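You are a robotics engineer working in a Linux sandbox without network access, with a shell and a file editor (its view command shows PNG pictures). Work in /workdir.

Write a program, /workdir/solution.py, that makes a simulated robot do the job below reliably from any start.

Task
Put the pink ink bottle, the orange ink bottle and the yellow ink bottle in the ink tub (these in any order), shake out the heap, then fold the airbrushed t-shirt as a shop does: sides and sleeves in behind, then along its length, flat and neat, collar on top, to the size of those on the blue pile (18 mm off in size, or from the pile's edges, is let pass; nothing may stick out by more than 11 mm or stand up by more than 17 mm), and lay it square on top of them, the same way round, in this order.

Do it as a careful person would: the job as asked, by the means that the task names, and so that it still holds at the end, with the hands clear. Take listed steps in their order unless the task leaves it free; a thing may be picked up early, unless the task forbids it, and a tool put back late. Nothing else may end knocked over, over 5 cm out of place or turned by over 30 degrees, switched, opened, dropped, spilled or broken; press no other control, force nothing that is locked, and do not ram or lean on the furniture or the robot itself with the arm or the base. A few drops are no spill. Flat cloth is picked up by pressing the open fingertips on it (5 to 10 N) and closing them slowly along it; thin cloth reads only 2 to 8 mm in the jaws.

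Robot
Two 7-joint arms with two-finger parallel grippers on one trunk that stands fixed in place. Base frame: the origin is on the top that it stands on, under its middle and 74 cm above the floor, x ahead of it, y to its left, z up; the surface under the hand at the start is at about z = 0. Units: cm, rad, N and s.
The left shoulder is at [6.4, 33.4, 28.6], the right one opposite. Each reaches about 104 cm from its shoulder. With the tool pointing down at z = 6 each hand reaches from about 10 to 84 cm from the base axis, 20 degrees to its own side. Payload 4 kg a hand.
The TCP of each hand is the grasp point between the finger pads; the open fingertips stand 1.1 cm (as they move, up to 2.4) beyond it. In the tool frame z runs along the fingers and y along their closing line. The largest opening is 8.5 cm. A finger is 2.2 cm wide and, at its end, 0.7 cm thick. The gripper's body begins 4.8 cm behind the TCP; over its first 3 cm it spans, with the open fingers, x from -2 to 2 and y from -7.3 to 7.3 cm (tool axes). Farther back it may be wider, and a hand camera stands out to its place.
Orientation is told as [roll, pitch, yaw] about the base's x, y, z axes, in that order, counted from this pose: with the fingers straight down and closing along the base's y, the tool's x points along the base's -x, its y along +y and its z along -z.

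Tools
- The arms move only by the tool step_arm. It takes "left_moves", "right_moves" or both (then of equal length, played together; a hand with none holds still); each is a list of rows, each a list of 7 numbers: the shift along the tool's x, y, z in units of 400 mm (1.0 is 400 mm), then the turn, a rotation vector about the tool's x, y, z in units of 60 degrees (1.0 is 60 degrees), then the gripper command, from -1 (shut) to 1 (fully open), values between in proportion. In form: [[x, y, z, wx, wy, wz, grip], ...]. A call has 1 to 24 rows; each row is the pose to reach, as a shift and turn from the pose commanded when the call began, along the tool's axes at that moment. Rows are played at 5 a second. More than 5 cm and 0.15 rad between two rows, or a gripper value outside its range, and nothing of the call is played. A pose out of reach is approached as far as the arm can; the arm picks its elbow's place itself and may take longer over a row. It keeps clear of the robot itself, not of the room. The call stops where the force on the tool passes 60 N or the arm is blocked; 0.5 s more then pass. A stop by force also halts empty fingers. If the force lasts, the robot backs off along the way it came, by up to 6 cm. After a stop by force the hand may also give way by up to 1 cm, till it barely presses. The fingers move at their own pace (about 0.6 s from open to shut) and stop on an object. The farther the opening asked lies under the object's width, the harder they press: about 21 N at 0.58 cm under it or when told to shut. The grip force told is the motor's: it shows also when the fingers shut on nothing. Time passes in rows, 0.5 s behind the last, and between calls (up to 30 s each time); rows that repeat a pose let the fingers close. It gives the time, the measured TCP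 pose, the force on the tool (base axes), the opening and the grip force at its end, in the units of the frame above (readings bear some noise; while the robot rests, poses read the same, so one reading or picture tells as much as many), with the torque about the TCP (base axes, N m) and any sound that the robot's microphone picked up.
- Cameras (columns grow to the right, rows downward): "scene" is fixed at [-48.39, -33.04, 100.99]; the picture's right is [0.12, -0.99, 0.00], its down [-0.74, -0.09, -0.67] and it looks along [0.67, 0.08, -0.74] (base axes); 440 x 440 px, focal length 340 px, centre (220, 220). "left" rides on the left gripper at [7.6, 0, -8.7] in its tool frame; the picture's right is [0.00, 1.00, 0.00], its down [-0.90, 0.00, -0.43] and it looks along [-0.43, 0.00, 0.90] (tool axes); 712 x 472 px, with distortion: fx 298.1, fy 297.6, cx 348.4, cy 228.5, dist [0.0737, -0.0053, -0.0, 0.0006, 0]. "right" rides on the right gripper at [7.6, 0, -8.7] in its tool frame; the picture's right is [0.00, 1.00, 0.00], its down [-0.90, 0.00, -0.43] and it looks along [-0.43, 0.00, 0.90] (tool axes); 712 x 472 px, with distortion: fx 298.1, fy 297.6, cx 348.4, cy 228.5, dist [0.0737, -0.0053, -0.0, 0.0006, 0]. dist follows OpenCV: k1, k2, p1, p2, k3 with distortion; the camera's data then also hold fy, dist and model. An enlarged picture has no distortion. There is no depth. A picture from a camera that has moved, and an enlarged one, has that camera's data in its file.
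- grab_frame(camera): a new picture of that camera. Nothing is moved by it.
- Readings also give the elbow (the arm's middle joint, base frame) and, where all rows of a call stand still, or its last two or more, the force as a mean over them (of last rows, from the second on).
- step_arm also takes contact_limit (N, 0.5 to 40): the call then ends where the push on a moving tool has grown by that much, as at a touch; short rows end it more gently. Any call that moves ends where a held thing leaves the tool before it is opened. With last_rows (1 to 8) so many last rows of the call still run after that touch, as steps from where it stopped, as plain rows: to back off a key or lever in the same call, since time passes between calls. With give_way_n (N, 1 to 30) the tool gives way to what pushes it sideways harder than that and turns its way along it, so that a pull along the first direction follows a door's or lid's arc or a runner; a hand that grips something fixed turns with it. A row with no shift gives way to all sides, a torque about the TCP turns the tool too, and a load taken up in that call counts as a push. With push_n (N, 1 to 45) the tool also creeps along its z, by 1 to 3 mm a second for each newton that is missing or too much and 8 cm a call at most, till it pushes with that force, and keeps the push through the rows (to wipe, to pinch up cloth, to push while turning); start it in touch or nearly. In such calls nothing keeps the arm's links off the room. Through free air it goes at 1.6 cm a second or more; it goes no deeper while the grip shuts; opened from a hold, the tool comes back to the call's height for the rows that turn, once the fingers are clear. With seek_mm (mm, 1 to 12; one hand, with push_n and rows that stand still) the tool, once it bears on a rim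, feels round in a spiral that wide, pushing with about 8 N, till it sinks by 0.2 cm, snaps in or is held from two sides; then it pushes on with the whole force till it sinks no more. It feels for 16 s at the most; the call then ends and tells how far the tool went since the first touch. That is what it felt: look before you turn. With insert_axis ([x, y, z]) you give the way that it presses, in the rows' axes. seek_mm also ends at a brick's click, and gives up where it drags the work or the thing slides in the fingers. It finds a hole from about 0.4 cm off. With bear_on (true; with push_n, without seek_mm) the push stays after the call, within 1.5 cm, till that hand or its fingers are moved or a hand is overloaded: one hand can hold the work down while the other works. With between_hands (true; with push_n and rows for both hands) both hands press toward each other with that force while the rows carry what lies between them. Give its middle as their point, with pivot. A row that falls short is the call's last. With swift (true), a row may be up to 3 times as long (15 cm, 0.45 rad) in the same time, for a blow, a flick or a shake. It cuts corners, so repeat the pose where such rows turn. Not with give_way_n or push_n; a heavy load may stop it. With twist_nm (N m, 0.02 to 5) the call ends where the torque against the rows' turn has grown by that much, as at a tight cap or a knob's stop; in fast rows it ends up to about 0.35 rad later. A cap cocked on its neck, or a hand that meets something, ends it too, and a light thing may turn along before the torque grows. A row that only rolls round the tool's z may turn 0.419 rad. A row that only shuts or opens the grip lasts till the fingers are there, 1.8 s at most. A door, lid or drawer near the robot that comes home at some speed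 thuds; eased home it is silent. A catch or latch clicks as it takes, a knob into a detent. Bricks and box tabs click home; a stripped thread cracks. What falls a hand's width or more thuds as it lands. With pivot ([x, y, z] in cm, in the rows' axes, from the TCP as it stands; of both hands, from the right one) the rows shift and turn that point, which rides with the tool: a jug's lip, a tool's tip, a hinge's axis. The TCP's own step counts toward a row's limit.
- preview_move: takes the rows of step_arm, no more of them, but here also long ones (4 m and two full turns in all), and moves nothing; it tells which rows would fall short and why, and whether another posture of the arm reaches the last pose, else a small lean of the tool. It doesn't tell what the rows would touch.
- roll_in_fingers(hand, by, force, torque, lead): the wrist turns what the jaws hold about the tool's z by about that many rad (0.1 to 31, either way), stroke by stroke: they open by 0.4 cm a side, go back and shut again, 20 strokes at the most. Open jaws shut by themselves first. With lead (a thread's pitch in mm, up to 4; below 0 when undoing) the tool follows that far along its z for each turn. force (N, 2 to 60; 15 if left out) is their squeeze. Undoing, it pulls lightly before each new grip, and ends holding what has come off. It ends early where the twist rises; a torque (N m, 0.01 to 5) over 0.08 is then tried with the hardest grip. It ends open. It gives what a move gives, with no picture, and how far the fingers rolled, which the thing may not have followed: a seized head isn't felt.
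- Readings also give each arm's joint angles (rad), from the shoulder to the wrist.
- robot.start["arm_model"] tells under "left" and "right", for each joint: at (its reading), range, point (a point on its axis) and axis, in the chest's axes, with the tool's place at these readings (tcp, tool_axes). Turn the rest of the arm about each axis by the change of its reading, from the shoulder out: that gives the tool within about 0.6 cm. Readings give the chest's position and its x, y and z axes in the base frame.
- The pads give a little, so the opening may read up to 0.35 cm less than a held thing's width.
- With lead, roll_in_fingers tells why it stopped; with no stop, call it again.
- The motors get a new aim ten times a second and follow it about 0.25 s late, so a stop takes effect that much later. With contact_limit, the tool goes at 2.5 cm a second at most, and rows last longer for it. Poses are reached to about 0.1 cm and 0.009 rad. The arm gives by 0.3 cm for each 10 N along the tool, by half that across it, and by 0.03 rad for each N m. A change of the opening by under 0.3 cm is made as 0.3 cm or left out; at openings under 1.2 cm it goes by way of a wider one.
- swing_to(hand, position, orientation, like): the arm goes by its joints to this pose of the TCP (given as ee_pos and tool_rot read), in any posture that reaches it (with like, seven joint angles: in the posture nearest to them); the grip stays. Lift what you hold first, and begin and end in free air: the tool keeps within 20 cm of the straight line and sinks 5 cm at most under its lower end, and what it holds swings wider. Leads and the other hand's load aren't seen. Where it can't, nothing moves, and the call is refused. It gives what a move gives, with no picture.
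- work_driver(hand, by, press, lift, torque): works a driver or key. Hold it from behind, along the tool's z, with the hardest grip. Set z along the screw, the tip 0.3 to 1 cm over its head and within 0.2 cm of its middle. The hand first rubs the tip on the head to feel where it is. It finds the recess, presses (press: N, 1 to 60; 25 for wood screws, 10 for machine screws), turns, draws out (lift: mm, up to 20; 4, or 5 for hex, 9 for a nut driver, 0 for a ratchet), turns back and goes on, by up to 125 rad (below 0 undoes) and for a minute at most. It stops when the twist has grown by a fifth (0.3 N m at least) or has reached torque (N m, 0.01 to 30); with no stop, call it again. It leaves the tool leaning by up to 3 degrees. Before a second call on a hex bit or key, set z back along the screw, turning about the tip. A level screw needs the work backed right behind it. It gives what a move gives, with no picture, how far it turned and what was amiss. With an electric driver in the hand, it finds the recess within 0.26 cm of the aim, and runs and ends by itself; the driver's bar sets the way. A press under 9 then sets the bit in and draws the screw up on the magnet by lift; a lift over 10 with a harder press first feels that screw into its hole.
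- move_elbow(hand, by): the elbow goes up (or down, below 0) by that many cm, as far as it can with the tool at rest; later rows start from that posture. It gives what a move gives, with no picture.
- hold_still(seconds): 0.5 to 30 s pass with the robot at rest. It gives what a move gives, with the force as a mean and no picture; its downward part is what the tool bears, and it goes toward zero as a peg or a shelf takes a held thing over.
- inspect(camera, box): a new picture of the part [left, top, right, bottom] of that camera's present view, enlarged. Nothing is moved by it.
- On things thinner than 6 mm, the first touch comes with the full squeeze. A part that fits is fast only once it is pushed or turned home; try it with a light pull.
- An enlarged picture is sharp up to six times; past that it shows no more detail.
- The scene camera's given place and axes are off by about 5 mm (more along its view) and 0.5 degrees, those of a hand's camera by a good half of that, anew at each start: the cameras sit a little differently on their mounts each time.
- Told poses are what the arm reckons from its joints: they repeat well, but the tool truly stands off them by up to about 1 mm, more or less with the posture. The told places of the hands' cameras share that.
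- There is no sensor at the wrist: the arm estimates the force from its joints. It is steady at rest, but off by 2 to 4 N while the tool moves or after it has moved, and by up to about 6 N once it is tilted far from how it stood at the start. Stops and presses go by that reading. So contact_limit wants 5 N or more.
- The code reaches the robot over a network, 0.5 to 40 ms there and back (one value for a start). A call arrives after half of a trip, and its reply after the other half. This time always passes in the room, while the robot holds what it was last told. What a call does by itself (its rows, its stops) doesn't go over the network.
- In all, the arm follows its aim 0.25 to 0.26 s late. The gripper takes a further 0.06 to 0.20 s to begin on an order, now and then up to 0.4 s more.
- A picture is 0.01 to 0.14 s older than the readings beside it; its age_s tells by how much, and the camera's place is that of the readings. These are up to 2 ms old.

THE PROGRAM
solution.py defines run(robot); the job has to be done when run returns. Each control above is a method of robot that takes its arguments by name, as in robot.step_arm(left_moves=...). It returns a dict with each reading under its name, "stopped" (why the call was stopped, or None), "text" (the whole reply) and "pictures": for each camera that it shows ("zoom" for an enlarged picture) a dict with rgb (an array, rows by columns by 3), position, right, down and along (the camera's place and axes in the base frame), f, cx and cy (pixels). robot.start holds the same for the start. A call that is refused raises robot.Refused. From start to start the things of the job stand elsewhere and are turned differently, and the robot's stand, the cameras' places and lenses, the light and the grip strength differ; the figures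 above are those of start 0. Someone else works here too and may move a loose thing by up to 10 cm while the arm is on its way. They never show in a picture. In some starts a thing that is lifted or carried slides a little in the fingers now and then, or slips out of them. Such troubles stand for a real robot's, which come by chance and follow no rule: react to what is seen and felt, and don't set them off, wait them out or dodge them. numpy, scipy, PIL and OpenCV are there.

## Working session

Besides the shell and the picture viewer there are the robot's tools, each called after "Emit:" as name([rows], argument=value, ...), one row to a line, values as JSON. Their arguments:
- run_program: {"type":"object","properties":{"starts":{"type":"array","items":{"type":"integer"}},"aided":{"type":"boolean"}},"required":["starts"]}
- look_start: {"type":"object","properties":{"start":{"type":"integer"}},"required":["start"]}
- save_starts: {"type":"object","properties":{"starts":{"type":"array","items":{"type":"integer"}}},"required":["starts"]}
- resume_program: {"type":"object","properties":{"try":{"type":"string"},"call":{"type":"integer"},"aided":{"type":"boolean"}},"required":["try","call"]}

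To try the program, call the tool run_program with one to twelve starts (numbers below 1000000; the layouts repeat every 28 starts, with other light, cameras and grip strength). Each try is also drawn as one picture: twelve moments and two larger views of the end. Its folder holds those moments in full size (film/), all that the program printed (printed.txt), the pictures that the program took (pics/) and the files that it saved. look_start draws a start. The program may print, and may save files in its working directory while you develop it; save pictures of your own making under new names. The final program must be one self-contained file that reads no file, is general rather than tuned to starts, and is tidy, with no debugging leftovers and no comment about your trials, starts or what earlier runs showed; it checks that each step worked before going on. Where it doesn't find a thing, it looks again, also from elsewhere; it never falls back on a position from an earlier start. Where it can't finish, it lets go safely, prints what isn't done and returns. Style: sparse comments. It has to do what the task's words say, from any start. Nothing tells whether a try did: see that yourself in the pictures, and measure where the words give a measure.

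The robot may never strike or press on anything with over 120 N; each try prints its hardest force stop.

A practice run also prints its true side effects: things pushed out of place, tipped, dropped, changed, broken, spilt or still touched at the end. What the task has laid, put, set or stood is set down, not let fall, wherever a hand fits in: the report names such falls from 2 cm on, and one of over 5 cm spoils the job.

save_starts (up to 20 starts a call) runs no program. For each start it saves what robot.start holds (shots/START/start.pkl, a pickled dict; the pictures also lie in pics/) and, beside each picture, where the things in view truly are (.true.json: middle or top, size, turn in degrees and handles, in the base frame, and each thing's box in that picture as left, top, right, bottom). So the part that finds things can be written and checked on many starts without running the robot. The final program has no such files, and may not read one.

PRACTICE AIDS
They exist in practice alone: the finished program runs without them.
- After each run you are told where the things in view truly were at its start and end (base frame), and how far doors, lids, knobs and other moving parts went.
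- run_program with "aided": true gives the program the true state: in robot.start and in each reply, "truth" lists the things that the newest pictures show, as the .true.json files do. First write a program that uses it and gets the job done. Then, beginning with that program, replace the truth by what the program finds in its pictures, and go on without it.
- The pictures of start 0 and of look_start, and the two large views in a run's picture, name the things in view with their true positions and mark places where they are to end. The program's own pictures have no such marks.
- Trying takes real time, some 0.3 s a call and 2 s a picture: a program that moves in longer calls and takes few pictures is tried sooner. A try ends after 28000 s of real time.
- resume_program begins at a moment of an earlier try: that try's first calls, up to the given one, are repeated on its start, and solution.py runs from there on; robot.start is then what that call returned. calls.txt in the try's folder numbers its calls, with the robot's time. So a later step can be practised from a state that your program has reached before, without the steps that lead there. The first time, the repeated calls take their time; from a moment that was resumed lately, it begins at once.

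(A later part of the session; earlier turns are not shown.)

```bash
cd /workdir; cat src/p3_rig.py src/p5_plan.py
```

```text
# ---------------------------------------------------------------- moving and looking

class Script:
    """Rows for one or both hands, built up piece by piece."""

    def __init__(self, start):
        self.last = {hand: np.array(s, float) for hand, s in start.items()}
        self.rows = {hand: np.zeros((0, 7)) for hand in start}

    def to(self, keys, step=4.6, turn=.135):
        keys = {hand: np.vstack([self.last[hand], keys[hand]]) for hand in self.last}
        for hand, rows in subdivide(keys, step, turn).items():
            self.rows[hand], self.last[hand] = np.vstack([self.rows[hand], rows]), rows[-1]
        return self

    def by(self, shift=(0., 0., 0.), z=None, opening=None, step=4.6):
        return self.to({hand: changed(s, shift, z, opening) for hand, s in self.last.items()}, step)

    def wait(self, rows):
        for _ in range(rows):
            self.by()
        return self


class Rig:
    """The robot: keeps track of what each hand was told, and plans its moves through free air."""

    def __init__(self, robot):
        self.robot, self.reading = robot, dict(robot.start)
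        self.aim, self.colours, self.room, self.posts = {}, {}, None, {}
        for hand in HANDS:
            self.aim[hand] = self.measured(hand)

    def measured(self, hand):
        r = self.reading
        axes = Rotation.from_euler('xyz', r[hand + '_tool_rot']).as_matrix() * [-1, 1, -1]
        lean = unit(axes[:2, 2]) * np.arccos(np.clip(-axes[2, 2], -1, 1))
        yaw = angle((rot(-lean[1], lean[0], 0) @ axes)[:2, 0])
        position = np.array(r[hand + '_ee_pos'], float)
        if hand in self.aim:
            near, opening = self.aim[hand][3], self.aim[hand][6]
        else:
            near = azimuth(hand, position) - .8 * JOINT_SIGN[hand][6] * r[hand + '_joint angles'][6]
            opening = min(self.width(hand), OPEN)
        return state(position, position[2], near + wrap(yaw - near), lean, opening)

    def width(self, hand):
        return self.reading[hand + '_width']

    def force(self, hand):
        return np.array(self.reading[hand + '_force'], float)

    def call(self, tool, **arguments):
        reply = getattr(self.robot, tool)(**arguments)
        self.reading.update(reply)
        return reply

    def script(self, *hands):
        return Script({hand: self.aim[hand] for hand in hands})

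    def play(self, script, **options):
        """Plays the rows; returns why they were stopped, or None."""
        count = len(next(iter(script.rows.values())))
        for first in range(0, count, 24):
            moves = {}
            for hand, rows in script.rows.items():
                rows, axes = rows[first:first + 24], tool_axes(self.aim[hand])
                turn = Rotation.from_matrix(axes.T @ tool_axes(rows)).as_rotvec()
                grip = np.clip(2 * rows[:, 6:] / OPEN - 1, -1, 1)
                moves[hand + '_moves'] = np.hstack([(rows[:, :3] - self.aim[hand][:3]) @ axes / 40,
                                                    turn / (np.pi / 3), grip]).tolist()
            stopped = self.call('step_arm', **moves, **options)['stopped']
            for hand, rows in script.rows.items():
                rows = rows[first:first + 24]
                if stopped:
                    rows = rows[:1 + norm(rows[:, :3] - self.reading[hand + '_ee_pos']).argmin()]
                self.aim[hand] = rows[-1].copy()
                error = self.measured(hand) - self.aim[hand]
                if stopped or 'push_n' in options or norm(error[:3]) > 1.2 or norm(error[3:6]) > .06:
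                    self.aim[hand] += error
                elif self.aim[hand][2] > 8 and self.aim[hand][6] > 3:
                    self.aim[hand] += .5 * error
            if stopped:
                return stopped
        return None

    def margin(self, rows, ignore=(), alone=False):
        """Row by row, the least margin of the hands that move."""
        return np.min([self.room.margin(hand, s, None if alone else rows.get(OTHER[hand], self.aim[OTHER[hand]]), ignore)
                       for hand, s in rows.items()], 0)

    def unwind(self):
        """Rolls each hand until its camera faces away from its shoulder, the middle of the wrist's range."""
        keys = {}
        for hand in HANDS:
            keys[hand] = self.aim[hand].copy()
            keys[hand][3], keys[hand][6] = azimuth(hand, keys[hand]), OPEN
        self.play(self.script(*HANDS).to(keys))

    def way(self, hand, goal, start=None, other=None, floor=0., ignore=()):
        """The shortest clear way to a state, as a script, and its margin."""
        start = self.aim[hand] if start is None else start
        ends = self.room.margin(hand, np.array([start, goal]), other, ignore)
        need, best = min(2.5, ends.min() - .2), None
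        lowest = max(floor, min(start[2], goal[2]) + 3, 10.)
        options = [[goal]] if min(start[2], goal[2]) >= max(floor, 10.) else []
        for radius in (None, 52., 62.):
            for z in (lowest, max(lowest, 20.), max(lowest, 30.), max(lowest, 42.)):
                a, b = changed(start, z=max(start[2], z)), changed(goal, z=max(goal[2], z))
                a[6] = goal[6] if start[6] > goal[6] > 3 else start[6]
                options.append(np.vstack([arc(hand, a, b, radius), goal]))
        for refit in (False, True):
            for keys in options[::3] if refit else options:
                if refit:
                    keys = fit_leans(self.room, hand, np.vstack([start, keys]), (0, -1), other, ignore)[0][1:]
                script = Script({hand: start}).to({hand: keys})
                margin = self.room.margin(hand, script.rows[hand], other, ignore).min()
                score = 30 * min(margin - need, 0) - len(script.rows[hand])
                if best is None or score > best[0]:
                    best = score, script, margin
            if best[2] >= need:
                break
        return best[1], best[2] - min(need, 0.)

    def travel(self, hand, goal, floor=0., ignore=(), sight=None):
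        """Takes a hand to a state through free air; the other arm first makes room if it has to."""
        script, margin = self.way(hand, goal, None, self.aim[OTHER[hand]], floor, ignore)
        if margin < 1. or sight is not None:
            alone, free = self.way(hand, goal, None, None, floor, ignore)
            if self.make_room(OTHER[hand], (alone if free > margin + .5 else script).rows[hand], sight):
                script, margin = self.way(hand, goal, None, self.aim[OTHER[hand]], floor, ignore)
        if margin < -.5:
            raise Failed(f'the {hand} arm finds no clear way')
        stopped = self.play(script)
        if norm(self.aim[hand][:3] - goal[:3]) > 1 and not stopped:
            self.swing(hand, goal)
        if norm(self.aim[hand][:3] - goal[:3]) > 1:
            raise Failed(f'the {hand} arm did not get there ({stopped})')

    def swing(self, hand, goal):
        orientation = Rotation.from_matrix(tool_axes(goal) * [-1, 1, -1]).as_euler('xyz')
        try:
            self.call('swing_to', hand=hand, position=goal[:3].tolist(), orientation=orientation.tolist(),
                      like=posture(hand, goal)[0].tolist())
        except self.robot.Refused:
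            return
        self.aim[hand] = self.measured(hand)

    def posts_of(self, hand):
        """Clear states high over the bench, to look from or to wait at."""
        if hand not in self.posts:
            az, r, z, out, side, roll = product(np.arange(-2.4, 2.5, .2), [34, 43, 52, 61, 70, 79], [26, 38, 50, 62, 72],
                                                [.1, .4, .7, 1.], [-.4, 0, .4], [-1.6, -.8, 0, .8, 1.6]).T
            e = heading(az)
            posts = state(SHOULDER[hand][:2] + r[:, None] * e, z, az + roll, out[:, None] * e + side[:, None] * perp(e))
            posts = posts[self.room.bench.distance(posts) < 12]
            self.posts[hand] = posts[self.room.margin(hand, posts) > 4]
        return self.posts[hand]

    def effort(self, hand, states):
        d = states - self.aim[hand]
        return np.maximum(norm(d[..., :3]), 33 * norm(d[..., 3:6]))

    def make_room(self, hand, rows, sight=None):
        """Moves an idle hand off the other arm's rows and its lines of sight; says whether it had to."""
        busy = posture(OTHER[hand], rows[np.linspace(0, len(rows) - 1, min(len(rows), 14)).astype(int)])[1]

        def room_left(states):
            balls = posture(hand, states)[1]
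            gap = np.min([arm_gap(balls, b) for b in busy], 0)
            if sight is not None:
                gap = np.minimum(gap, (norm(balls[..., 3:, None, :] - sight) - BALL_RADII[3:, None]).min((-1, -2)))
            return gap

        if room_left(self.aim[hand]) > 3:
            return False
        posts = self.posts_of(hand)
        posts = posts[np.abs(posts[:, 3] - azimuth(hand, posts)) < .1][::2]
        score = np.minimum(room_left(posts), 12) - .03 * self.effort(hand, posts)
        for goal in posts[np.argsort(-score)[:40:4]]:
            script, margin = self.way(hand, goal, None, self.aim[OTHER[hand]])
            if margin > 0:
                self.play(script)
                return True
        return False

    def view(self, camera, picture=None):
        picture = picture or self.call('grab_frame', camera=camera)['pictures'][camera]
        view = View(picture, camera if camera in HANDS else None, self.colours.get(camera))
        self.colours[camera] = view.bench_colour
        hiders = [MAST, [[-2, 0, 6, 8.5]]]
        for hand in HANDS:
            balls = np.column_stack([posture(hand, self.aim[hand])[1], BALL_RADII])
            hiders += [balls[:5] if hand == camera else balls, [[*SHOULDER[hand][:2], z, 5.8] for z in range(2, 27, 6)]]
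        view.hiders = np.concatenate(hiders)
        return view

    def zoom(self, view, points):
        """An enlarged picture of the points from where the view was just taken."""
        camera, size = view.hand or 'scene', np.array(view.rgb.shape[1::-1])
        uv = view.pixel(points)
        low, high = np.clip(uv.min(0) - 6, 0, size - 40), np.clip(uv.max(0) + 6, 40, size)
        box = [int(v) for v in (*low, *np.maximum(high, low + 39))]
        return self.view(camera, self.call('inspect', camera=camera, box=box)['pictures']['zoom'])

    def sight(self, hand, posts, points):
        """How well each point is seen from each post: 0 if hidden, more if near and from above."""
        axes = tool_axes(posts)
        eye = posts[:, :3] + axes @ CAMERA_AT
        d = points - eye[:, None]
        local = d @ (axes @ CAMERA_AXES.T)
        x, y = (local[..., i] / np.maximum(local[..., 2], 1e-3) for i in (0, 1))
        seen = (local[..., 2] > 0) & (np.abs(x) < 1.) & (y > -.68) & ((y < .09) | ((np.abs(x) < .25) & (y < .48)))
        length = norm(d)
        for foot, radius in [(SHOULDER[h][:2], 8.) for h in HANDS] + [(np.array([-2., 0.]), 5.)]:
            t = np.clip(((foot - eye[:, None, :2]) * d[..., :2]).sum(-1) / (norm(d[..., :2]) ** 2 + 1e-6), 0, 1)
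            nearest = eye[:, None] + t[..., None] * d
            seen &= (norm(nearest[..., :2] - foot) > radius) | (t > .97)
        return seen * (d[..., 2] / length) ** 2 * (50 / length) ** .5

    def look(self, points, hands=HANDS, avoid=()):
        """Goes where the points are best seen from, and returns the view."""
        options = []
        for hand in hands:
            posts = self.posts_of(hand)
            sight = self.sight(hand, posts, points)
            score = (sight > 0).mean(1) * 2 + sight.mean(1) - .0012 * self.effort(hand, posts)
            for place in avoid:
                score -= .6 * (norm(posts[:, :3] - place[:3]) < 22)
            options += [(score[i], hand, posts[i]) for i in np.argsort(-score)[:12:3]]
        for _, hand, post in sorted(options, key=lambda option: -option[0]):
            eye = post[:3] + tool_axes(post) @ CAMERA_AT
            some = points[np.linspace(0, len(points) - 1, min(len(points), 12)).astype(int)]
            try:
                self.travel(hand, post, sight=np.linspace(eye, some, 8).reshape(-1, 3))
            except Failed:
                continue
            return self.view(hand)
        raise Failed('no place to look from')

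    def survey(self, views):
        """Adds views from both hands until the bench is covered."""
        half = self.room.bench.size / 2
        spots = at_height(to_world(self.room.bench.frame, product(np.linspace(-half[0] - 3, half[0] + 3, 24),
                                                                 np.linspace(2 - half[1], half[1] - 2, 11))), 0.)
        spots = spots[self.room.free(spots, 9) > 1]
        known = np.zeros(len(spots))
        for _ in range(5):
            options = []
            for hand in HANDS:
                posts = self.posts_of(hand)[::3]
                gain = np.maximum(np.minimum(self.sight(hand, posts, spots), .55) - known, 0).mean(1)
                gain -= .0002 * self.effort(hand, posts)
                options += [(gain[i], hand, posts[i]) for i in np.argsort(-gain)[:9:3]]
            for gain, hand, post in sorted(options, key=lambda option: -option[0]):
                if gain < .012:
                    return views
                try:
                    self.travel(hand, post)
                except Failed:
                    continue
                views.append(self.view(hand))
                known = np.maximum(known, self.sight(hand, post[None], spots)[0] * views[-1].sees(spots))
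                break
        return views


# ---------------------------------------------------------------- planning what the hands do with cloth

class Reach:
    """Rasters of the free part of the bench and of how easily each hand gets to a place at some heights."""
    HEIGHTS = (3., 30., 55., 72.)

    def __init__(self, room):
        self.room, self.grid = room, Grid(room.bench.corners(), 18, 3.)
        self.ease = {}
        near = room.bench.distance(self.grid.xy) < 18
        for hand in HANDS:
            az = azimuth(hand, self.grid.xy[near])
            for z in self.HEIGHTS:
                leans = np.arange(-.3, .76, .15) if z < 10 else np.arange(0, 1.6, .25)
                options = state(self.grid.xy[near], z, az, leans[:, None, None] * heading(az), 4.)
                ease = np.minimum(room.margin(hand, options), 8.) - (z < 10) * 7 * np.abs(leans)[:, None]
                self.ease[hand, z] = np.full(near.shape, -30.)
                self.ease[hand, z][near] = ease.max(0)

    def of(self, hand, xy, z=3.):
        level = min(self.HEIGHTS, key=lambda height: abs(height - z))
        return self.grid.sample(self.ease[hand, level], xy, -30.)

    def of_pair(self, a, b):
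        """The ease of taking two points at once, with the better choice of hands."""
        return np.maximum(*(np.minimum(np.minimum(self.of('left', p), self.of('right', q)), uncrossed(p, q))
                            for p, q in ((a, b), (b, a))))


def uncrossed(left, right):
    """Positive where the hands can stand at these two points without the arms crossing."""
    left, right = np.asarray(left)[..., :2], np.asarray(right)[..., :2]
    gaps = []
    for hand, own, foreign in (('left', left, right), ('right', right, left)):
        arm = own - SHOULDER[hand][:2]
        t = np.clip(((foreign - SHOULDER[hand][:2]) * arm).sum(-1) / (arm ** 2).sum(-1), 0, 1)
        side = (unit(perp(arm)) * (foreign - own)).sum(-1) * (1 if hand == 'right' else -1)
        gaps.append(norm(SHOULDER[hand][:2] + t[..., None] * arm - foreign) * np.where((side < 0) & (t < 1), -1, 1))
    return np.minimum(*gaps) - 12


def pinches(room, hand, xy, closing, slack=.3, opening=4., z=0., ignore=()):
    """States that put both fingertips on the point, closing about along a direction: (score, state), best first."""
    found = []
    for flip in (0., np.pi):
        turn, lean = product(np.linspace(-slack, slack, 7), np.arange(-.75, .76, .075)).T
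        az = azimuth(hand, xy)
        yaw = az + wrap(closing + np.pi / 2 + flip - az) + turn
        leans = lean[:, None] * heading(yaw)
        tip = tip_length(opening)
        options = state(xy - tip * np.sinc(lean / np.pi)[:, None] * leans,
                        z + tip * np.cos(lean) + .9 * np.abs(np.sin(lean)), yaw, leans, opening)
        margin = np.minimum(room.margin(hand, options, ignore=ignore), room.margin(hand, changed(options, (0, 0, 9))))
        score = np.minimum(margin, 6) + 3 * np.minimum(margin - 1, 0) - 7 * np.abs(lean) - 2.5 * np.abs(turn) - .5 * np.abs(yaw - az)
        best = score.argmax()
        if margin[best] > 0:
            found.append((score[best], options[best]))
    return sorted(found, key=lambda option: -option[0])


def lay_keys(starts, frame, span, drop, via=None, turn=0.):
    """Key states that lift held cloth, carry it and draw it down onto the bench; the hands end at the frame.

    Also returns the index of the key at which the cloth hangs ready over the place."""
    hands = list(starts)
    here = np.mean([s[:2] for s in starts.values()], 0)
    d, carry = heading(frame[2]), min(drop + 12., 78.)
    first = frame[:2] - (drop + 3) * d
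    via = (here + first) / 2 if via is None else via
    middle = [(*here, starts[hands[0]][2]), (*here, 9.), (*here, .45 * carry)]
    for t in (.15, .35, .55, .78, 1.):
        middle.append((*((1 - t) ** 2 * here + 2 * t * (1 - t) * via + t * t * first), carry * (.85 if t < .2 else 1)))
    ready = len(middle) - 1
    for back, z in ((drop + 1, drop + 2), (.72 * drop, .8 * drop + 2), (.42 * drop, .5 * drop + 2), (.14 * drop, .17 * drop + 2.5), (0, 3.3)):
        middle.append((*(frame[:2] - back * d), z))
    middle, share = np.array(middle), np.r_[0, 0, 0, .15, .35, .55, .78, np.ones(len(middle) - 7)]
    keys = {}
    for hand in hands:
        k = np.repeat(starts[hand][None], len(middle), 0)
        k[:, :3], k[:, 6] = middle, 0.
        if len(hands) == 1:
            k[2:, 3] = azimuth(hand, k[2:]) + np.linspace(1, .3, len(k) - 2) * (k[0, 3] - azimuth(hand, k[0]))
        else:
            offset = starts[hand][:2] - here
            radius = np.r_[norm(offset), norm(offset), np.full(len(k) - 2, span / 2)]
            k[:, :2] += radius[:, None] * heading(angle(offset) + share * turn)
            k[:, 3] += share * turn
        keys[hand] = k
    return keys, ready


def cloth_clear(room, keys, drop):
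    """The gap between cloth that hangs from the hands and the tall parts of the robot, or the bench's edge."""
    ends = [k[2:, :2] for k in keys.values()]
    line = np.linspace(ends[0], ends[-1], 7)
    line = np.linspace(line[:, :-1], line[:, 1:], 3)
    tall = np.min([room.things[name].distance(line) for name in (*HANDS, 'mast')], 0)
    return min(tall.min() - 6, room.wall_gap(line).min() - 4, 10 - room.bench.distance(line).max())


def plan_lay(rig, reach, grips, span, drop, footprint, wanted, face=None, tries=26):
    """Chooses a place for held cloth and the way there.

    grips: options (score, {hand: pinch state}). footprint: the laid cloth, with x along the hands' last move and the
    origin between them. wanted(frames): how good each place is for what follows. face(hands): +1 if the left hand
    has to end at +y, -1 if at -y, None if either will do."""
    room = rig.room
    grid = reach.grid
    frames = np.concatenate([at_height(grid.xy[room.free(grid.xy) > 1], a) for a in np.arange(24) * np.pi / 12 + room.bench.frame[2]])
    fine = Grid(room.bench.corners(), 12, 1.)
    space = fine.sample(room.free(fine.xy), to_world(frames[:, None], footprint), -20.).min(1)
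    keep = space > min(-1., space.max() - 3)
    frames, space = frames[keep], space[keep]
    base = np.minimum(space, 4) + 2 * np.minimum(space - 1, 0) + wanted(frames)
    options = []
    for grip_score, starts in grips:
        sides = (0,) if len(starts) == 1 else (1, -1) if face is None else (face(starts),)
        for side in sides:
            ends = {hand: to_world(frames, [0, side * span / 2 * (1 if hand == 'left' else -1)]) for hand in starts}
            back = heading(frames[:, 2])
            ease = np.min([reach.of(hand, xy - share * drop * back, z) for hand, xy in ends.items()
                           for share, z in ((0, 3), (.5, .5 * drop), (1, drop + 10))], 0)
            turn = np.zeros(len(frames))
            if side:
                ease = np.min([ease] + [uncrossed(ends['left'] - s * back, ends['right'] - s * back) for s in (0, drop)], 0)
                turn = wrap(angle(ends['left'] - ends['right']) - np.pi / 2) - wrap(angle(starts['left'][:2] - starts['right'][:2]) - np.pi / 2)
                for hand in starts:
                    ease = np.minimum(ease, 10 * (2.6 - np.abs(starts[hand][3] + turn - azimuth(hand, ends[hand]))))
            here = np.mean([s[:2] for s in starts.values()], 0)
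            score = grip_score + base + np.minimum(ease, 5) + 2 * np.minimum(ease - 2, 0) - .7 * np.abs(turn)
            score -= .025 * norm(frames[:, :2] - drop * back - here)
            for _ in range(6):
                i = score.argmax()
                options.append((score[i], starts, frames[i], turn[i]))
                score[(norm(frames[:, :2] - frames[i, :2]) < 7) & (np.abs(wrap(frames[:, 2] - frames[i, 2])) < .3)] = -1e3
    best = None
    for score, starts, frame, turn in sorted(options, key=lambda option: -option[0])[:tries]:
        if best and best[0] > score - .5:
            break
        halfway = (np.mean([s[:2] for s in starts.values()], 0) + frame[:2] - drop * heading(frame[2])) / 2
        pivot = np.mean([SHOULDER[hand][:2] for hand in starts], 0)
        for bulge in (0, 18, 36):
            keys, ready = lay_keys(starts, frame, span, drop, halfway + bulge * unit(halfway - pivot), turn)
            clear = cloth_clear(room, keys, drop)
            if clear < -4:
                continue
            for hand in keys:
                done = OTHER[hand] if hand == list(keys)[-1] and len(keys) > 1 else None
                keys[hand] = fit_leans(room, hand, keys[hand], (0, 1), keys.get(done))[0]
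            margin = rig.margin(subdivide(keys), alone=len(keys) == 1).min()
            total = score + 1.5 * min(margin - 2, 0) + min(clear, 0)
            if margin > -.3 and (best is None or total > best[0]):
                best = total, starts, keys, ready, frame
            if margin > 2 and clear > 0:
                break
    if best is None:
        raise Failed('no place to lay the shirt')
    return best
```

```bash
cd /workdir; cat dev/e3.py dev/xlog.py dev/fake.py dev/mk.sh dev/lib.py dev/t_ik.py; sed -n 1,53p dev/t_plan.py
```

```text
BOTTLE_HOLD = 7.
KNOWN = {}
def upd(rig):
    for t in rig.reading.get('truth', []): KNOWN[t['name']] = t
    return KNOWN

def holds(room, hand, xy, z, leans, opening, ignore=()):
    turn = np.arange(-2.6, 2.61, .13)
    yaw = azimuth(hand, xy) + turn
    options = state(xy, z, yaw, leans[:, None, None] * heading(yaw), opening)
    margin = np.minimum(room.margin(hand, options, ignore=ignore), room.margin(hand, changed(options, (0, 0, 13))))
    score = np.minimum(margin, 4) + 3 * np.minimum(margin - 1, 0) - .3 * np.abs(turn)
    best = score.argmax(1)
    return score.max(1), options[np.arange(len(leans)), best]

def bottles(rig):
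    room = rig.room
    names = [n for n in room.things if 'bottle' in n]
    spots = [[-3.4, -2.4], [3.4, -2.4], [0, 2.6]]
    leans = np.arange(-.75, .91, .15)
    while names:
        options = []
        for name in names:
            for hand in HANDS:
                a, take = holds(room, hand, room.things[name].xy, BOTTLE_HOLD, leans, 6., (name,))
                for k, spot in enumerate(spots):
                    b, put = holds(room, hand, to_world(room.things['tub'].frame, spot), BOTTLE_HOLD + .4, leans, 5., (name,))
                    score = a + b - 2 * np.abs(leans); i = score.argmax()
                    options.append((score[i], name, hand, k, take[i], put[i], a[i], b[i]))
        sc, name, hand, k, take, put, a, b = max(options, key=lambda o: o[0])
        say('BOTTLE', name, hand, round(a, 1), round(b, 1), take, put)
        names.remove(name); spots.pop(k)
        rig.travel(hand, changed(take, (0, 0, 13), opening=OPEN), floor=18)
        rig.view(hand); upd(rig); take[:2] = KNOWN[name]['centre'][:2]; say('  now', KNOWN[name]['centre'], room.things[name].xy)
        rig.play(rig.script(hand).to({hand: [changed(take, (0, 0, 7)), take]}, 3.).by(opening=0.).wait(3))
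        del room.things[name]
        rig.play(rig.script(hand).by((0, 0, 13.5)))
        rig.travel(hand, changed(put, (0, 0, 13), opening=0.), floor=20)
        rig.view(hand); rig.view('scene'); upd(rig); say('  held', KNOWN[name]['centre'], KNOWN[name]['tilt'], KNOWN.get('ink tub inside'))
        rig.play(rig.script(hand).by(z=put[2] + 2.5))
        rig.play(rig.script(hand).by(z=put[2] - .6, step=.4), contact_limit=6)
        rig.play(rig.script(hand).by(opening=5.).wait(2).by((0, 0, 13)).by(opening=OPEN).wait(2))
        rig.view(hand); upd(rig); say('  put', KNOWN[name]['centre'], KNOWN[name]['tilt'], put[:2])
        room.things[name] = Block([*put[:2], 0], [0, 0], 10.3, 1.8)

def see_shirt(rig, points, tag):
    for hand in HANDS: rig.aim[hand][6] = rig.aim[hand][6]
    v = rig.look(at_height(points, 0.))
    t = truth(rig, 'airbrushed t-shirt')
    z = rig.zoom(v, at_height(Grid(points, 8, 8.).xy.reshape(-1, 2), 0.))
    sc = rig.view('scene')
    t = t or truth(rig, 'airbrushed t-shirt')
    grid = Grid(points, 30, .3)
    blocks = [b for n, b in rig.room.things.items() if n not in HANDS and n != 'mast']
    cloth, seen = grid.blend([v, sc], lambda w: w.shirt_blue() | w.warm() | w.pink(), .5, blocks)
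    blue = grid.blend([v, sc], View.shirt_blue, .5, blocks)[0] > .5
    cloth = grid.opened(grid.closed((cloth > .5) & (rig.room.bench.distance(grid.xy) < 2), .6), .6)
    parts = sorted(grid.parts(cloth, 30), key=lambda m: -(m & blue).sum())
    mask = ndimage.binary_fill_holes(parts[0])
    rgb = np.stack([grid.blend([v], lambda w: w.rgb[..., c], .5)[0] for c in range(3)], -1).astype(np.uint8)
    o = ((grid.outline(mask) - grid.origin) / grid.cell).round().astype(int)
    rgb[o[::3, 0], o[::3, 1]] = (255, 0, 0)
    if t:
        for k, p in enumerate(t[0]['own_corners'] + [t[0]['neck']]):
            i = ((np.array(p[:2]) - grid.origin) / grid.cell).astype(int)
            cv2.circle(rgb, (int(i[1]), int(i[0])), 3, [(0, 0, 0), (0, 0, 0), (255, 255, 0), (255, 255, 0), (255, 0, 255)][k], -1)
    cv2.imwrite(f'o_{tag}.png', rgb[::-1, ::-1, ::-1])
    say('SEEN', tag, 'area', round(grid.area(mask)), t and {k: t[0][k] for k in ('own_corners', 'neck', 'lies_open', 'top_z')})
    dump('s_' + tag, dict(origin=grid.origin, mask=mask, truth=t, call=NCALL[0]))
    return grid, mask, t and t[0]

def inward(grid, mask, tip, inset):
    near = grid.xy[mask & (norm(grid.xy - tip) < 7)]
    d = unit(near.mean(0) - tip)
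    return tip + inset * d, angle(d)

def pinch(rig, starts, V):
    for hand, s in starts.items():
        rig.travel(hand, changed(s, (0, 0, 9)))
    rig.play(rig.script(*starts).to({h: changed(s, (0, 0, .6)) for h, s in starts.items()}, 3.5))
    o = next(iter(starts.values()))[6]
    if V['mode'] == 'push':
        rig.play(rig.script(*starts).wait(4), push_n=7)
        sc = rig.script(*starts)
        for w in np.linspace(o, 0, 8)[1:]: sc.by(opening=w)
        rig.play(sc.wait(2), push_n=7)
    else:
        rig.play(rig.script(*starts).to({h: changed(s, (0, 0, -V['d'])) for h, s in starts.items()}, .5).wait(1))
        sc = rig.script(*starts)
        for w in np.linspace(o, 0, 8)[1:]:
            sc.to({h: changed(s, (0, 0, tip_length(w) - tip_length(o) - V['d']), opening=w) for h, s in starts.items()})
        rig.play(sc.wait(2))
    rig.play(rig.script(*starts).by((0, 0, 4)))
    return min(rig.width(h) for h in starts)

def lay(rig, keys, ready, shake):
    hands = list(keys)
    stop = rig.play(rig.script(*hands).to({h: k[1:ready + 1] for h, k in keys.items()}))
    if shake:
        sc = rig.script(*hands)
        for _ in range(2):
            sc.by((0, 0, -9), step=14).wait(1).by((0, 0, 9), step=14).wait(1)
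        rig.play(sc, swift=True)
    rig.view('scene'); t = truth(rig, 'airbrushed t-shirt'); say('HANG', t and {k: t[0][k] for k in ('own_corners', 'neck', 'corners')})
    rig.play(rig.script(*hands).to({h: k[ready + 1:] for h, k in keys.items()}))
    rig.play(rig.script(*hands).by(opening=5.).wait(2).by((0, 0, 9)).by(opening=OPEN))

def two(rig, a, b, V):
    G = []
    for (p, cp), (q, cq) in ((a, b), (b, a)):
        if uncrossed(p, q) > -6:
            G += [(min(s1, s2) + .3 * (s1 + s2), {'left': x, 'right': y}) for s1, x in pinches(rig.room, 'left', p, cp + V['dir'], V['slack'], V['o'])
                  for s2, y in pinches(rig.room, 'right', q, cq + V['dir'], V['slack'], V['o'])]
    return G

VARIANTS = [dict(mode=m, d=d, o=o, heap=h, hold=k, dir=np.pi / 2, slack=.8) for m, d, o, h, k in [
    ('push', 0, 4., 'neck', 'top'), ('pos', .15, 4., 'neck', 'hem'), ('push', 0, 6., 'far', 'hem'), ('pos', .15, 6., 'far', 'top'),
    ('pos', .0, 5., 'side', 'top'), ('push', 0, 5., 'side2', 'hem')]]
def run(robot):
    try:
        main(robot)
    except Exception:
        say(traceback.format_exc()); print(traceback.format_exc()[-300:])

def main(robot):
    import os
    k = int(os.getcwd().split('start')[-1]) if 'start' in os.getcwd() else 0
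    V = VARIANTS[STARTS.index(k) % len(VARIANTS)]; say('VARIANT', V)
    rig = Rig(robot); upd(rig)
    views = [rig.view(c, robot.start['pictures'][c]) for c in ('scene', 'left', 'right')]
    rig.room = Room(*find_bench(views))
    rig.unwind()
    views += [rig.view(h) for h in HANDS]
    _v = rig.view
    def view(c, p=None):
        r = _v(c, p); upd(rig); return r
    rig.view = view
    upd(rig)
    rig.survey(views)
    bench, walls = find_bench(views); say('BENCH', bench.frame, bench.size, walls)
    rig.room = room = Room(bench, walls); rig.posts = {}
    say(json.dumps(KNOWN)); dump('known', KNOWN)
    heap = np.array(KNOWN['airbrushed t-shirt']['centre'][:2]); b = bench
    l = heading(b.frame[2]); l = l * np.sign((heap - b.xy) @ l); n = perp(heading(b.frame[2])) * walls[0]
    o = b.xy + l * b.size[0] / 2 + n * b.size[1] / 2
    W = lambda a, bb: o - a * l - bb * n
    t = KNOWN.get('ink tub inside', {'top': W(93, 55), 'yaw': 90}); room.things['tub'] = Block([*t['top'][:2], np.radians(t['yaw'])], [15, 13], 4.5)
    t = KNOWN.get('folded t-shirt', {'centre': W(17, 56), 'yaw': np.degrees(b.frame[2])}); room.things['pile'] = Block([*t['centre'][:2], np.radians(t['yaw'])], np.array([22.5, 25.5]) + (0 if 'name' in t else 5), 4.3)
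    g = Grid([W(83, 16)], 22, .4); m = g.parts(g.opened(g.blend(views, View.warm, 1.5)[0] > .5, 2.), 60)
    if m: b = block_round(g.outline(m[0]), 5.4); room.things['cloth'] = Block(b.frame, np.maximum(b.size - 9, 0), 5.4, 5.5)
    else: room.things['cloth'] = Block([*W(82.5, 17), 0], [0, 0], 5.4, 12); say('NO CLOTH SEEN')
    say('THINGS', {n: (b.frame, b.size) for n, b in room.things.items()})
    for n, t in KNOWN.items():
        if 'bottle' in n: room.things[n] = Block([*t['centre'][:2], 0], [0, 0], 9.9, 1.8)
    rig.look(at_height(room.things['pile'].corners(), 4.)); rig.zoom(rig.view('left' if room.things['pile'].xy[1] > 0 else 'right'), at_height(room.things['pile'].corners(), 4.))
    try: bottles(rig)
    except Failed as e: say('FAILED', e)
    reach = Reach(room); dump('room', dict(bench=(bench.frame, bench.size), walls=walls, things={n: (b.frame, b.size, b.height, b.radius) for n, b in room.things.items()}))
    grid, mask, t = see_shirt(rig, np.array(KNOWN['airbrushed t-shirt']['corners'])[:, :2], 'heap')
    c = np.array(t['centre'][:2]); d = unit(np.array(t['neck'][:2]) - c)
    d = {'neck': d, 'far': -d, 'side': perp(d), 'side2': -perp(d)}[V['heap']]
    o = grid.outline(mask); tip = o[((o - c) @ d).argmax()]
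    LINE = np.array([[x, y * w] for x, w in ((2, 3), (-12, 7), (-25, 10), (-38, 11), (-50, 10), (-64, 4)) for y in (-1, 0, 1)])
    for n in range(3):
        p, a = inward(grid, mask, tip, 2.5)
        grips = [(sc, {h: s}) for h in HANDS for sc, s in pinches(room, h, p, a + V['dir'], V['slack'], V['o'])]
        drop = 52 if n == 0 else 62
        sc, starts, keys, ready, fr = plan_lay(rig, reach, grips, 0, drop, LINE * [drop / 64, 1], lambda F: np.minimum(reach.of_pair(F[:, :2], to_world(F, [-drop, 0])), 5))
        say('PLAN', n, round(sc, 1), starts, fr)
        w = pinch(rig, starts, V)
        if w < .1:
            say('MISSED', w); rig.play(rig.script(*starts).by(opening=OPEN).by((0, 0, 8)))
            w = pinch(rig, starts, dict(V, mode='pos' if V['mode'] == 'push' else 'push', d=.3))
        lay(rig, keys, ready, n == 0)
        grid, mask, t = see_shirt(rig, to_world(fr, LINE), f'line{n}')
        o = grid.outline(mask); tip = o[norm(o - fr[:2]).argmax()]
        other = o[norm(o - tip).argmax()]; length = norm(other - tip); say('LENGTH', length)
        if n >= 1 or time.time() - T0 > LIMIT: break
    if time.time() - T0 > LIMIT: return
    a, b = inward(grid, mask, tip, 2.5), inward(grid, mask, other, 2.5)
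    span = norm(a[0] - b[0])
    foot = np.array([[0, -span / 2 - 2], [0, 0], [0, span / 2 + 2], [2, 15], [2, -15], [-18, -18], [-18, 18], [-18, 0], [-34, -8], [-34, 8]])
    sc, starts, keys, ready, fr = plan_lay(rig, reach, two(rig, a, b, V), span, 38, foot, lambda F: np.minimum(np.minimum(reach.of_pair(to_world(F, [0, 30]), to_world(F, [-35, -7])), reach.of_pair(to_world(F, [0, -30]), to_world(F, [-35, 7]))), 5))
    say('PLAN diag', round(sc, 1), starts, fr, span)
    pinch(rig, starts, V); lay(rig, keys, ready, True)
    grid, mask, t = see_shirt(rig, to_world(fr, foot), 'diag')
    if time.time() - T0 > LIMIT: return
    oc = np.array(t['own_corners'])[:, :2]
    for hold in (V['hold'], 'hem' if V['hold'] == 'top' else 'top'):
        pts = oc[2:] if hold == 'top' else oc[:2]
        a, b = (inward(grid, mask, p, 2.5) for p in pts)
        span = norm(a[0] - b[0])
        foot = np.array([[0, -span / 2], [0, span / 2], [2, 0], [-20, -15], [-20, 15], [-20, 0], [-38, -14], [-38, 14], [-38, 0]])
        try:
            sc, starts, keys, ready, fr = plan_lay(rig, reach, two(rig, a, b, dict(V, slack=1.4)), span, 47, foot, lambda F: 0 * F[:, 0]); break
        except Failed as e: say('NOPLAN', hold, e)
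    else: return
    say('PLAN flat', hold, round(sc, 1), starts, fr, span)
    pinch(rig, starts, V); lay(rig, keys, ready, True)
    grid, mask, t = see_shirt(rig, to_world(fr, foot * [1.25, 1.5]), 'flat')

import time, json, pickle, traceback, sys
T0 = time.time()
LOGF = None
def say(*a):
    global LOGF
    if LOGF is None: LOGF = open('log.txt', 'a')
    np.set_printoptions(precision=2, suppress=True, linewidth=200)
    print(*a, file=LOGF, flush=True)
_call = Rig.call
NCALL = [0]
def _logged(self, tool, **a):
    r = _call(self, tool, **a); NCALL[0] += 1; l = self.reading
    n = max([len(v) for k, v in a.items() if k.endswith('_moves')] + [0])
    o = {k: v for k, v in a.items() if not k.endswith('_moves') and k not in ('like', 'orientation', 'position')}
    hs = [h for h in HANDS if h + '_moves' in a or a.get('hand') == h]
    say(f"[{NCALL[0]} t={l['t']:.1f} R={time.time()-T0:.0f}] {tool[:4]} {n or ''} {o or ''}", *[f"|{h[0]} {l[h+'_ee_pos']} F{l[h+'_force']} w{l[h+'_width']}" for h in hs], ('STOP ' + r['stopped'][:110]) if r.get('stopped') else '')
    return r
Rig.call = _logged
def truth(rig, name):
    return [t for t in rig.reading.get('truth', []) if t['name'] == name]
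def dump(name, obj):
    pickle.dump(obj, open(name + '.pkl', 'wb'))
"""kinematic stand-in for catching Python errors"""
import pickle, json, sys, os, numpy as np, time
from scipy.spatial.transform import Rotation
class Refused(Exception): pass
class Fake:
    Refused = Refused
    def __init__(s, k):
        s.start = pickle.load(open(f'/workdir/shots/{k}/start.pkl', 'rb'))
        T = {}
        for c in ('scene', 'left', 'right'):
            for x in json.load(open(f'/workdir/shots/{k}/pics/000_{c}.true.json'))['things']: T[x['name']] = x
        s.start['truth'] = list(T.values())
        s.r = {a: b for a, b in s.start.items() if a != 'pictures'}; s.r['stopped'] = None
    def axes(s, h): return Rotation.from_euler('xyz', s.r[h + '_tool_rot']).as_matrix() * [-1, 1, -1]
    def step_arm(s, **a):
        for h in ('left', 'right'):
            if h + '_moves' in a:
                m = np.array(a[h + '_moves']); assert 1 <= len(m) <= 24
                k = 3 if a.get('swift') else 1
                R = Rotation.from_rotvec(np.vstack([[0, 0, 0], m[:, 3:6] * np.pi / 3]))
                d = np.linalg.norm(np.diff(np.vstack([[0, 0, 0], m[:, :3] * 40]), axis=0), axis=1).max(); t = (R[:-1].inv() * R[1:]).magnitude().max()
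                if d > 5 * k or t > .15 * k: raise Refused(f'row too long {d} {t}')
                A = s.axes(h)
                s.r[h + '_ee_pos'] = (np.array(s.r[h + '_ee_pos']) + A @ m[-1, :3] * 40).round(2).tolist()
                s.r[h + '_tool_rot'] = Rotation.from_matrix(A @ R[-1].as_matrix() * [-1, 1, -1]).as_euler('xyz').tolist()
                s.r[h + '_width'] = max(round((m[-1, 6] + 1) * 4.25, 2), .4); n = len(m)
        s.r['t'] += .2 * n + .5
        return dict(s.r)
    def hold_still(s, seconds): s.r['t'] += seconds; return dict(s.r)
    def grab_frame(s, camera): return dict(s.r, pictures={camera: s.start['pictures'][camera]})
    def inspect(s, camera, box): return dict(s.r, pictures={'zoom': s.start['pictures'][camera]})
if __name__ == '__main__':
    k = int(sys.argv[1]); d = f'/tmp/fake_start{k}'; os.makedirs(d, exist_ok=True); os.chdir(d)
    if os.path.exists('log.txt'): os.remove('log.txt')
    g = {}; exec(compile(open('/workdir/solution.py').read(), 'solution.py', 'exec'), g); g['run'](Fake(k))
#!/bin/bash
# usage: mk.sh "starts list" limit parts...
cd /workdir; S=$1; L=$2; shift; shift
cat "$@" > solution.py; echo "STARTS=[$S]; LIMIT=$L" >> solution.py; python -m py_compile solution.py && wc -l solution.py
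import pickle,time,json,sys,glob,re,os,ast
def parts(*names): return ''.join(open(f'/workdir/src/{f}.py').read() for f in names)
def pic(path):
    import cv2
    p=json.load(open(path.replace('.png','.json'))); p['rgb']=cv2.imread(path)[...,::-1].copy(); return p
import sys; sys.path.insert(0,'dev')
from lib import *
exec(parts('p1_geom'))
np.set_printoptions(precision=2,suppress=True,linewidth=200)
def rz(a): c,s=np.cos(a),np.sin(a); o=0*a; return np.stack([c,-s,o,s,c,o,o,o,o+1],-1).reshape(-1,3,3)
def ry(a): c,s=np.cos(a),np.sin(a); o=0*a; return np.stack([c,o,s,o,o+1,o,-s,o,c],-1).reshape(-1,3,3)
def fk(q):
    R=np.tile(np.eye(3),(len(q),1,1)); p=np.zeros((len(q),3)); ax=[];pt=[]
    for i in range(7):
        ax.append(R[:,:,2 if i%2==0 else 1]); pt.append(p)
        R=R@(rz if i%2==0 else ry)(q[:,i])
        if i==2: p=p+UPPER_ARM*R[:,:,2]; E=p
        if i==4: p=p+FOREARM*R[:,:,2]
    p=p+WRIST_TO_TCP*R[:,:,2]
    J=np.stack([np.concatenate([np.cross(a,p-c)/100,a],-1) for a,c in zip(ax,pt)],-1)
    return p,R*[-1,-1,1],E,J
D=[]
for s in (8,5,1):
    D+=[(s,)+d for d in pickle.load(open(f'runs/006_start{s}/data.pkl','rb')) if not d[-1]]
H=[d[1] for d in D]; SG=np.array([JOINT_SIGN[h] for h in H]); SH=np.array([SHOULDER[h] for h in H])
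Q0=np.array([d[4] for d in D])*SG; Q1=np.array([d[5] for d in D])*SG; E1=np.array([d[6] for d in D])-SH
N=np.array([len(d[3]) for d in D]); ROWS=np.array([np.vstack([d[2],d[3]]+[d[3][-1]]*(8-len(d[3]))) for d in D])
p,R,E,J=fk(Q1); print(len(D),'fk err',norm(E-E1).mean(),norm(p+SH-ROWS[:,-1,:3]).mean(), np.abs(R-tool_axes(ROWS[:,-1])).max((1,2)).mean())
QS=np.array([pickle.load(open(f'shots/{d[0]}/start.pkl','rb'))[d[1]+'_joint angles'] for d in D])*SG
SUB=[(i,t) for i in range(8) for t in (.25,.5,.75,1.)]
TG=[(ROWS[:,i]*(1-t)+ROWS[:,i+1]*t) for i,t in SUB]; TR=[tool_axes(s) for s in TG]
def sim(w,null):
    q=Q0.copy()
    for (i,t),s,Rt in zip(SUB,TG,TR):
        p,R,E,J=fk(q)
        A=Rt@np.swapaxes(R,1,2); e=np.concatenate([(s[:,:3]-SH-p)/100,.5*np.stack([A[:,2,1]-A[:,1,2],A[:,0,2]-A[:,2,0],A[:,1,0]-A[:,0,1]],-1)],-1)
        Jw=J*w; P=np.swapaxes(Jw,1,2)@np.linalg.inv(Jw@np.swapaxes(J,1,2)+1e-5*np.eye(6))
        z=null(q)*(i<N)[:,None]
        q=q+(P@(e-(J@z[...,None])[...,0])[...,None])[...,0]+z
    return q
def err(q): return fk(q)[2]-E1
if __name__=='__main__':
    def rep(n,q): e=norm(err(q)); print(n,np.percentile(e,[50,75,90,98]))
    print('model', np.percentile(norm(np.array([posture(h,r[-1])[1][4] for h,r in zip(H,ROWS)])-SH-E1),[50,75,90,98]))
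    rep('pinv',sim(np.ones(7),lambda q:0*q))
    for k in (.01,.03,.1): rep(f'start {k}',sim(np.ones(7),lambda q:k*(QS-q))); rep(f'zero {k}',sim(np.ones(7),lambda q:-k*q))
    r=optimize.least_squares(lambda x:err(sim(np.exp(x[:7]),lambda q:x[7]*.01*(QS-q)-x[8:15]*.01*q)).ravel(),np.zeros(15),loss='cauchy',max_nfev=25)
    print(np.exp(r.x[:7]-r.x[0]),r.x[7:]); print(np.percentile(norm(r.fun.reshape(-1,3)),[50,75,90,98]))
import pickle,time,json,sys
exec(''.join(open(f'src/{f}.py').read() for f in ('p1_geom','p2_vision','p3_rig','p5_plan')))
np.set_printoptions(precision=1,suppress=True,linewidth=200)
def setup(s):
    st=pickle.load(open(f'shots/{s}/start.pkl','rb'))
    class R: start=st
    rig=Rig(R)
    V=[rig.view(c,st['pictures'][c]) for c in ('scene','left','right')]
    b,w=find_bench(V)
    T={x['name']:x for x in json.load(open(f'shots/{s}/pics/000_scene.true.json'))['things']}
    heap=np.array(T['airbrushed t-shirt']['centre'][:2])
    l=heading(b.frame[2]); l=l*np.sign((heap-b.xy)@l); n=perp(heading(b.frame[2]))*w[0]
    o=b.xy+l*b.size[0]/2+n*b.size[1]/2
    W=lambda a,bb:o-a*l-bb*n
    b=Block([*W(82,40),b.frame[2]],[164,80],0)
    rig.room=room=Room(b,w); rig.tab=lambda p:np.stack([(o-np.asarray(p)[...,:2])@l,(o-np.asarray(p)[...,:2])@n],-1); rig.W=W
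    t=T.get('ink tub inside',{'top':W(93,55),'yaw':90})
    room.things['tub']=Block([*t['top'][:2],np.radians(t['yaw'])],[15,13],10.4)
    p=T.get('folded t-shirt',{'centre':W(17,55),'yaw':np.degrees(b.frame[2])})
    room.things['pile']=Block([*p['centre'][:2],np.radians(p['yaw'])],[22.5,25.5],4.3)
    room.things['cloth']=Block([*W(82.5,17),angle(l)+(0.7)*1],[10,4],5.4,7.5)
    rig.truth=T; rig.heap=heap
    return rig
if __name__=='__main__':
  for s in [0,8,17,3,20,2,24,14]:
    rig=setup(s); t=time.time(); reach=Reach(rig.room); t1=time.time()-t
    h='left' if rig.heap[1]>0 else 'right'
    grips=[(sc,{h:p}) for sc,p in pinches(rig.room,h,rig.heap,0,1.5)]
    foot=np.array([[x,y*w] for x,w in ((2,3),(-12,7),(-25,10),(-38,11),(-50,10),(-64,4)) for y in (-1,0,1)])
    t=time.time()
    sc,starts,keys,ready,fr=plan_lay(rig,reach,grips,0,64,foot,lambda F:np.minimum(reach.of_pair(F[:,:2],to_world(F,[-62,0])),5))
    print(s,round(t1,1),round(time.time()-t,1),'single',round(sc,1),rig.tab(fr),rig.tab(to_world(fr,[-64,0])),len(subdivide(keys)[h]))
    def two(a,b,ca,cb):
        G=[]
        for (p,cp),(q,cq) in (((a,ca),(b,cb)),((b,cb),(a,ca))):
            if uncrossed(p,q)>-3:
                G+=[(min(s1,s2)+.3*(s1+s2),{'left':x,'right':y}) for s1,x in pinches(rig.room,'left',p,cp,1.5) for s2,y in pinches(rig.room,'right',q,cq,1.5)]
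        return G
    G=two(fr[:2],to_world(fr,[-61,0]),fr[2],fr[2])
    foot=np.array([[0,-32],[0,0],[0,32],[2,15],[2,-15],[-18,-20],[-18,20],[-18,0],[-36,-9],[-36,9]])
    t=time.time()
    try:
        sc,starts,keys,ready,fr=plan_lay(rig,reach,G,61,38,foot,lambda F:np.minimum(np.minimum(reach.of_pair(to_world(F,[0,30]),to_world(F,[-35,-7])),reach.of_pair(to_world(F,[0,-30]),to_world(F,[-35,7]))),5))
        print('   diag',round(time.time()-t,1),round(sc,1),[rig.tab(to_world(fr,p)) for p in ([0,32],[0,-32],[-36,0])],len(subdivide(keys)[h]))
        G=two(to_world(fr,[0,30]),to_world(fr,[-35,-7]),fr[2],fr[2])
        foot=np.array([[0,-27],[0,27],[3,0],[-12,-25],[-12,25],[-25,-18],[-25,18],[-25,0],[-46,-18],[-46,18],[-46,0],[-35,-18],[-35,18]])
        for face in (1,-1):
          t=time.time()
          try:
            sc,starts,keys,ready,f2=plan_lay(rig,reach,G,52,46,foot,lambda F:0*F[:,0],lambda s:face)
            print('   flat',face,round(time.time()-t,1),round(sc,1),[rig.tab(to_world(f2,p)) for p in ([0,27],[0,-27],[-46,0])],len(subdivide(keys)[h]))
          except Failed as e: print('   flat',face,e)
    except Failed as e: print('   ',e)
```

```bash
cd /workdir; ls runs | head -40; ls runs/005_start4 runs/005_start4/pics | head -120; ls shots
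```

```text
003_start0
004_start0
004_start1
004_start10
004_start13
004_start14
004_start17
004_start2
004_start20
004_start3
004_start5
004_start7
004_start9
005_start0
005_start1
005_start13
005_start14
005_start17
005_start2
005_start20
005_start24
005_start3
005_start4
005_start5
005_start8
006_start1
006_start5
006_start8
runs/005_start4:
calls.txt
film
film.png
known.pkl
log.txt
o_diag.png
o_flat.png
o_heap.png
o_line0.png
o_line1.png
pics
printed.txt
room.pkl
s_diag.pkl
s_flat.pkl
s_heap.pkl
s_line0.pkl
s_line1.pkl
solution.py

runs/005_start4/pics:
000_left.json
000_left.png
000_right.json
000_right.png
000_scene.json
000_scene.png
003_left.json
003_left.png
004_right.json
004_right.png
006_left.json
006_left.png
009_right.json
009_right.png
011_left.json
011_left.png
014_left.json
014_left.png
016_right.json
016_right.png
019_right.json
019_right.png
020_right.json
020_right.png
021_zoom.json
021_zoom.png
023_left.json
023_left.png
028_left.json
028_left.png
029_scene.json
029_scene.png
034_left.json
034_left.png
036_left.json
036_left.png
041_left.json
041_left.png
042_scene.json
042_scene.png
047_left.json
047_left.png
052_right.json
052_right.png
057_right.json
057_right.png
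058_scene.json
058_scene.png
063_right.json
063_right.png
066_right.json
066_right.png
067_zoom.json
067_zoom.png
068_scene.json
068_scene.png
079_scene.json
079_scene.png
084_right.json
084_right.png
085_zoom.json
085_zoom.png
086_scene.json
086_scene.png
095_scene.json
095_scene.png
100_right.json
100_right.png
101_zoom.json
101_zoom.png
102_scene.json
102_scene.png
115_scene.json
115_scene.png
121_right.json
121_right.png
122_zoom.json
122_zoom.png
123_scene.json
123_scene.png
135_scene.json
135_scene.png
141_right.json
141_right.png
142_zoom.json
142_zoom.png
143_scene.json
143_scene.png
0
1
10
11
12
13
14
15
16
17
18
19
2
20
21
22
23
24
25
26
27
3
4
5
6
7
8
9
```

```bash
cd /workdir; cat dev/tile.py; python dev/tile.py /tmp/t1.png 330 5 runs/005_start{4,14,3,17}/o_{heap,line0,line1,diag,flat}.png
```

```text
import sys,cv2,numpy as np,glob
# tile.py out cell cols files...
out,cell,cols=sys.argv[1],int(sys.argv[2]),int(sys.argv[3]); ims=[]
for f in sys.argv[4:]:
    im=cv2.imread(f)
    c=np.zeros((cell,cell,3),np.uint8)
    if im is not None:
        k=cell/max(im.shape[:2]); im=cv2.resize(im,None,fx=k,fy=k,interpolation=cv2.INTER_AREA if k<1 else cv2.INTER_CUBIC)[:cell,:cell]; c[:im.shape[0],:im.shape[1]]=im
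    cv2.putText(c,f.replace('runs/','').replace('start','').replace('.png','').replace('pics/','')[-30:],(2,12),0,.42,(0,255,255),1); ims.append(c)
while len(ims)%cols: ims.append(np.zeros_like(ims[0]))
cv2.imwrite(out,np.vstack([np.hstack(ims[i:i+cols]) for i in range(0,len(ims),cols)]))[ WARN:0@0.086] global loadsave.cpp:275 findDecoder imread_('runs/005_start17/o_flat.png'): can't open/read file: check file path/integrity
```

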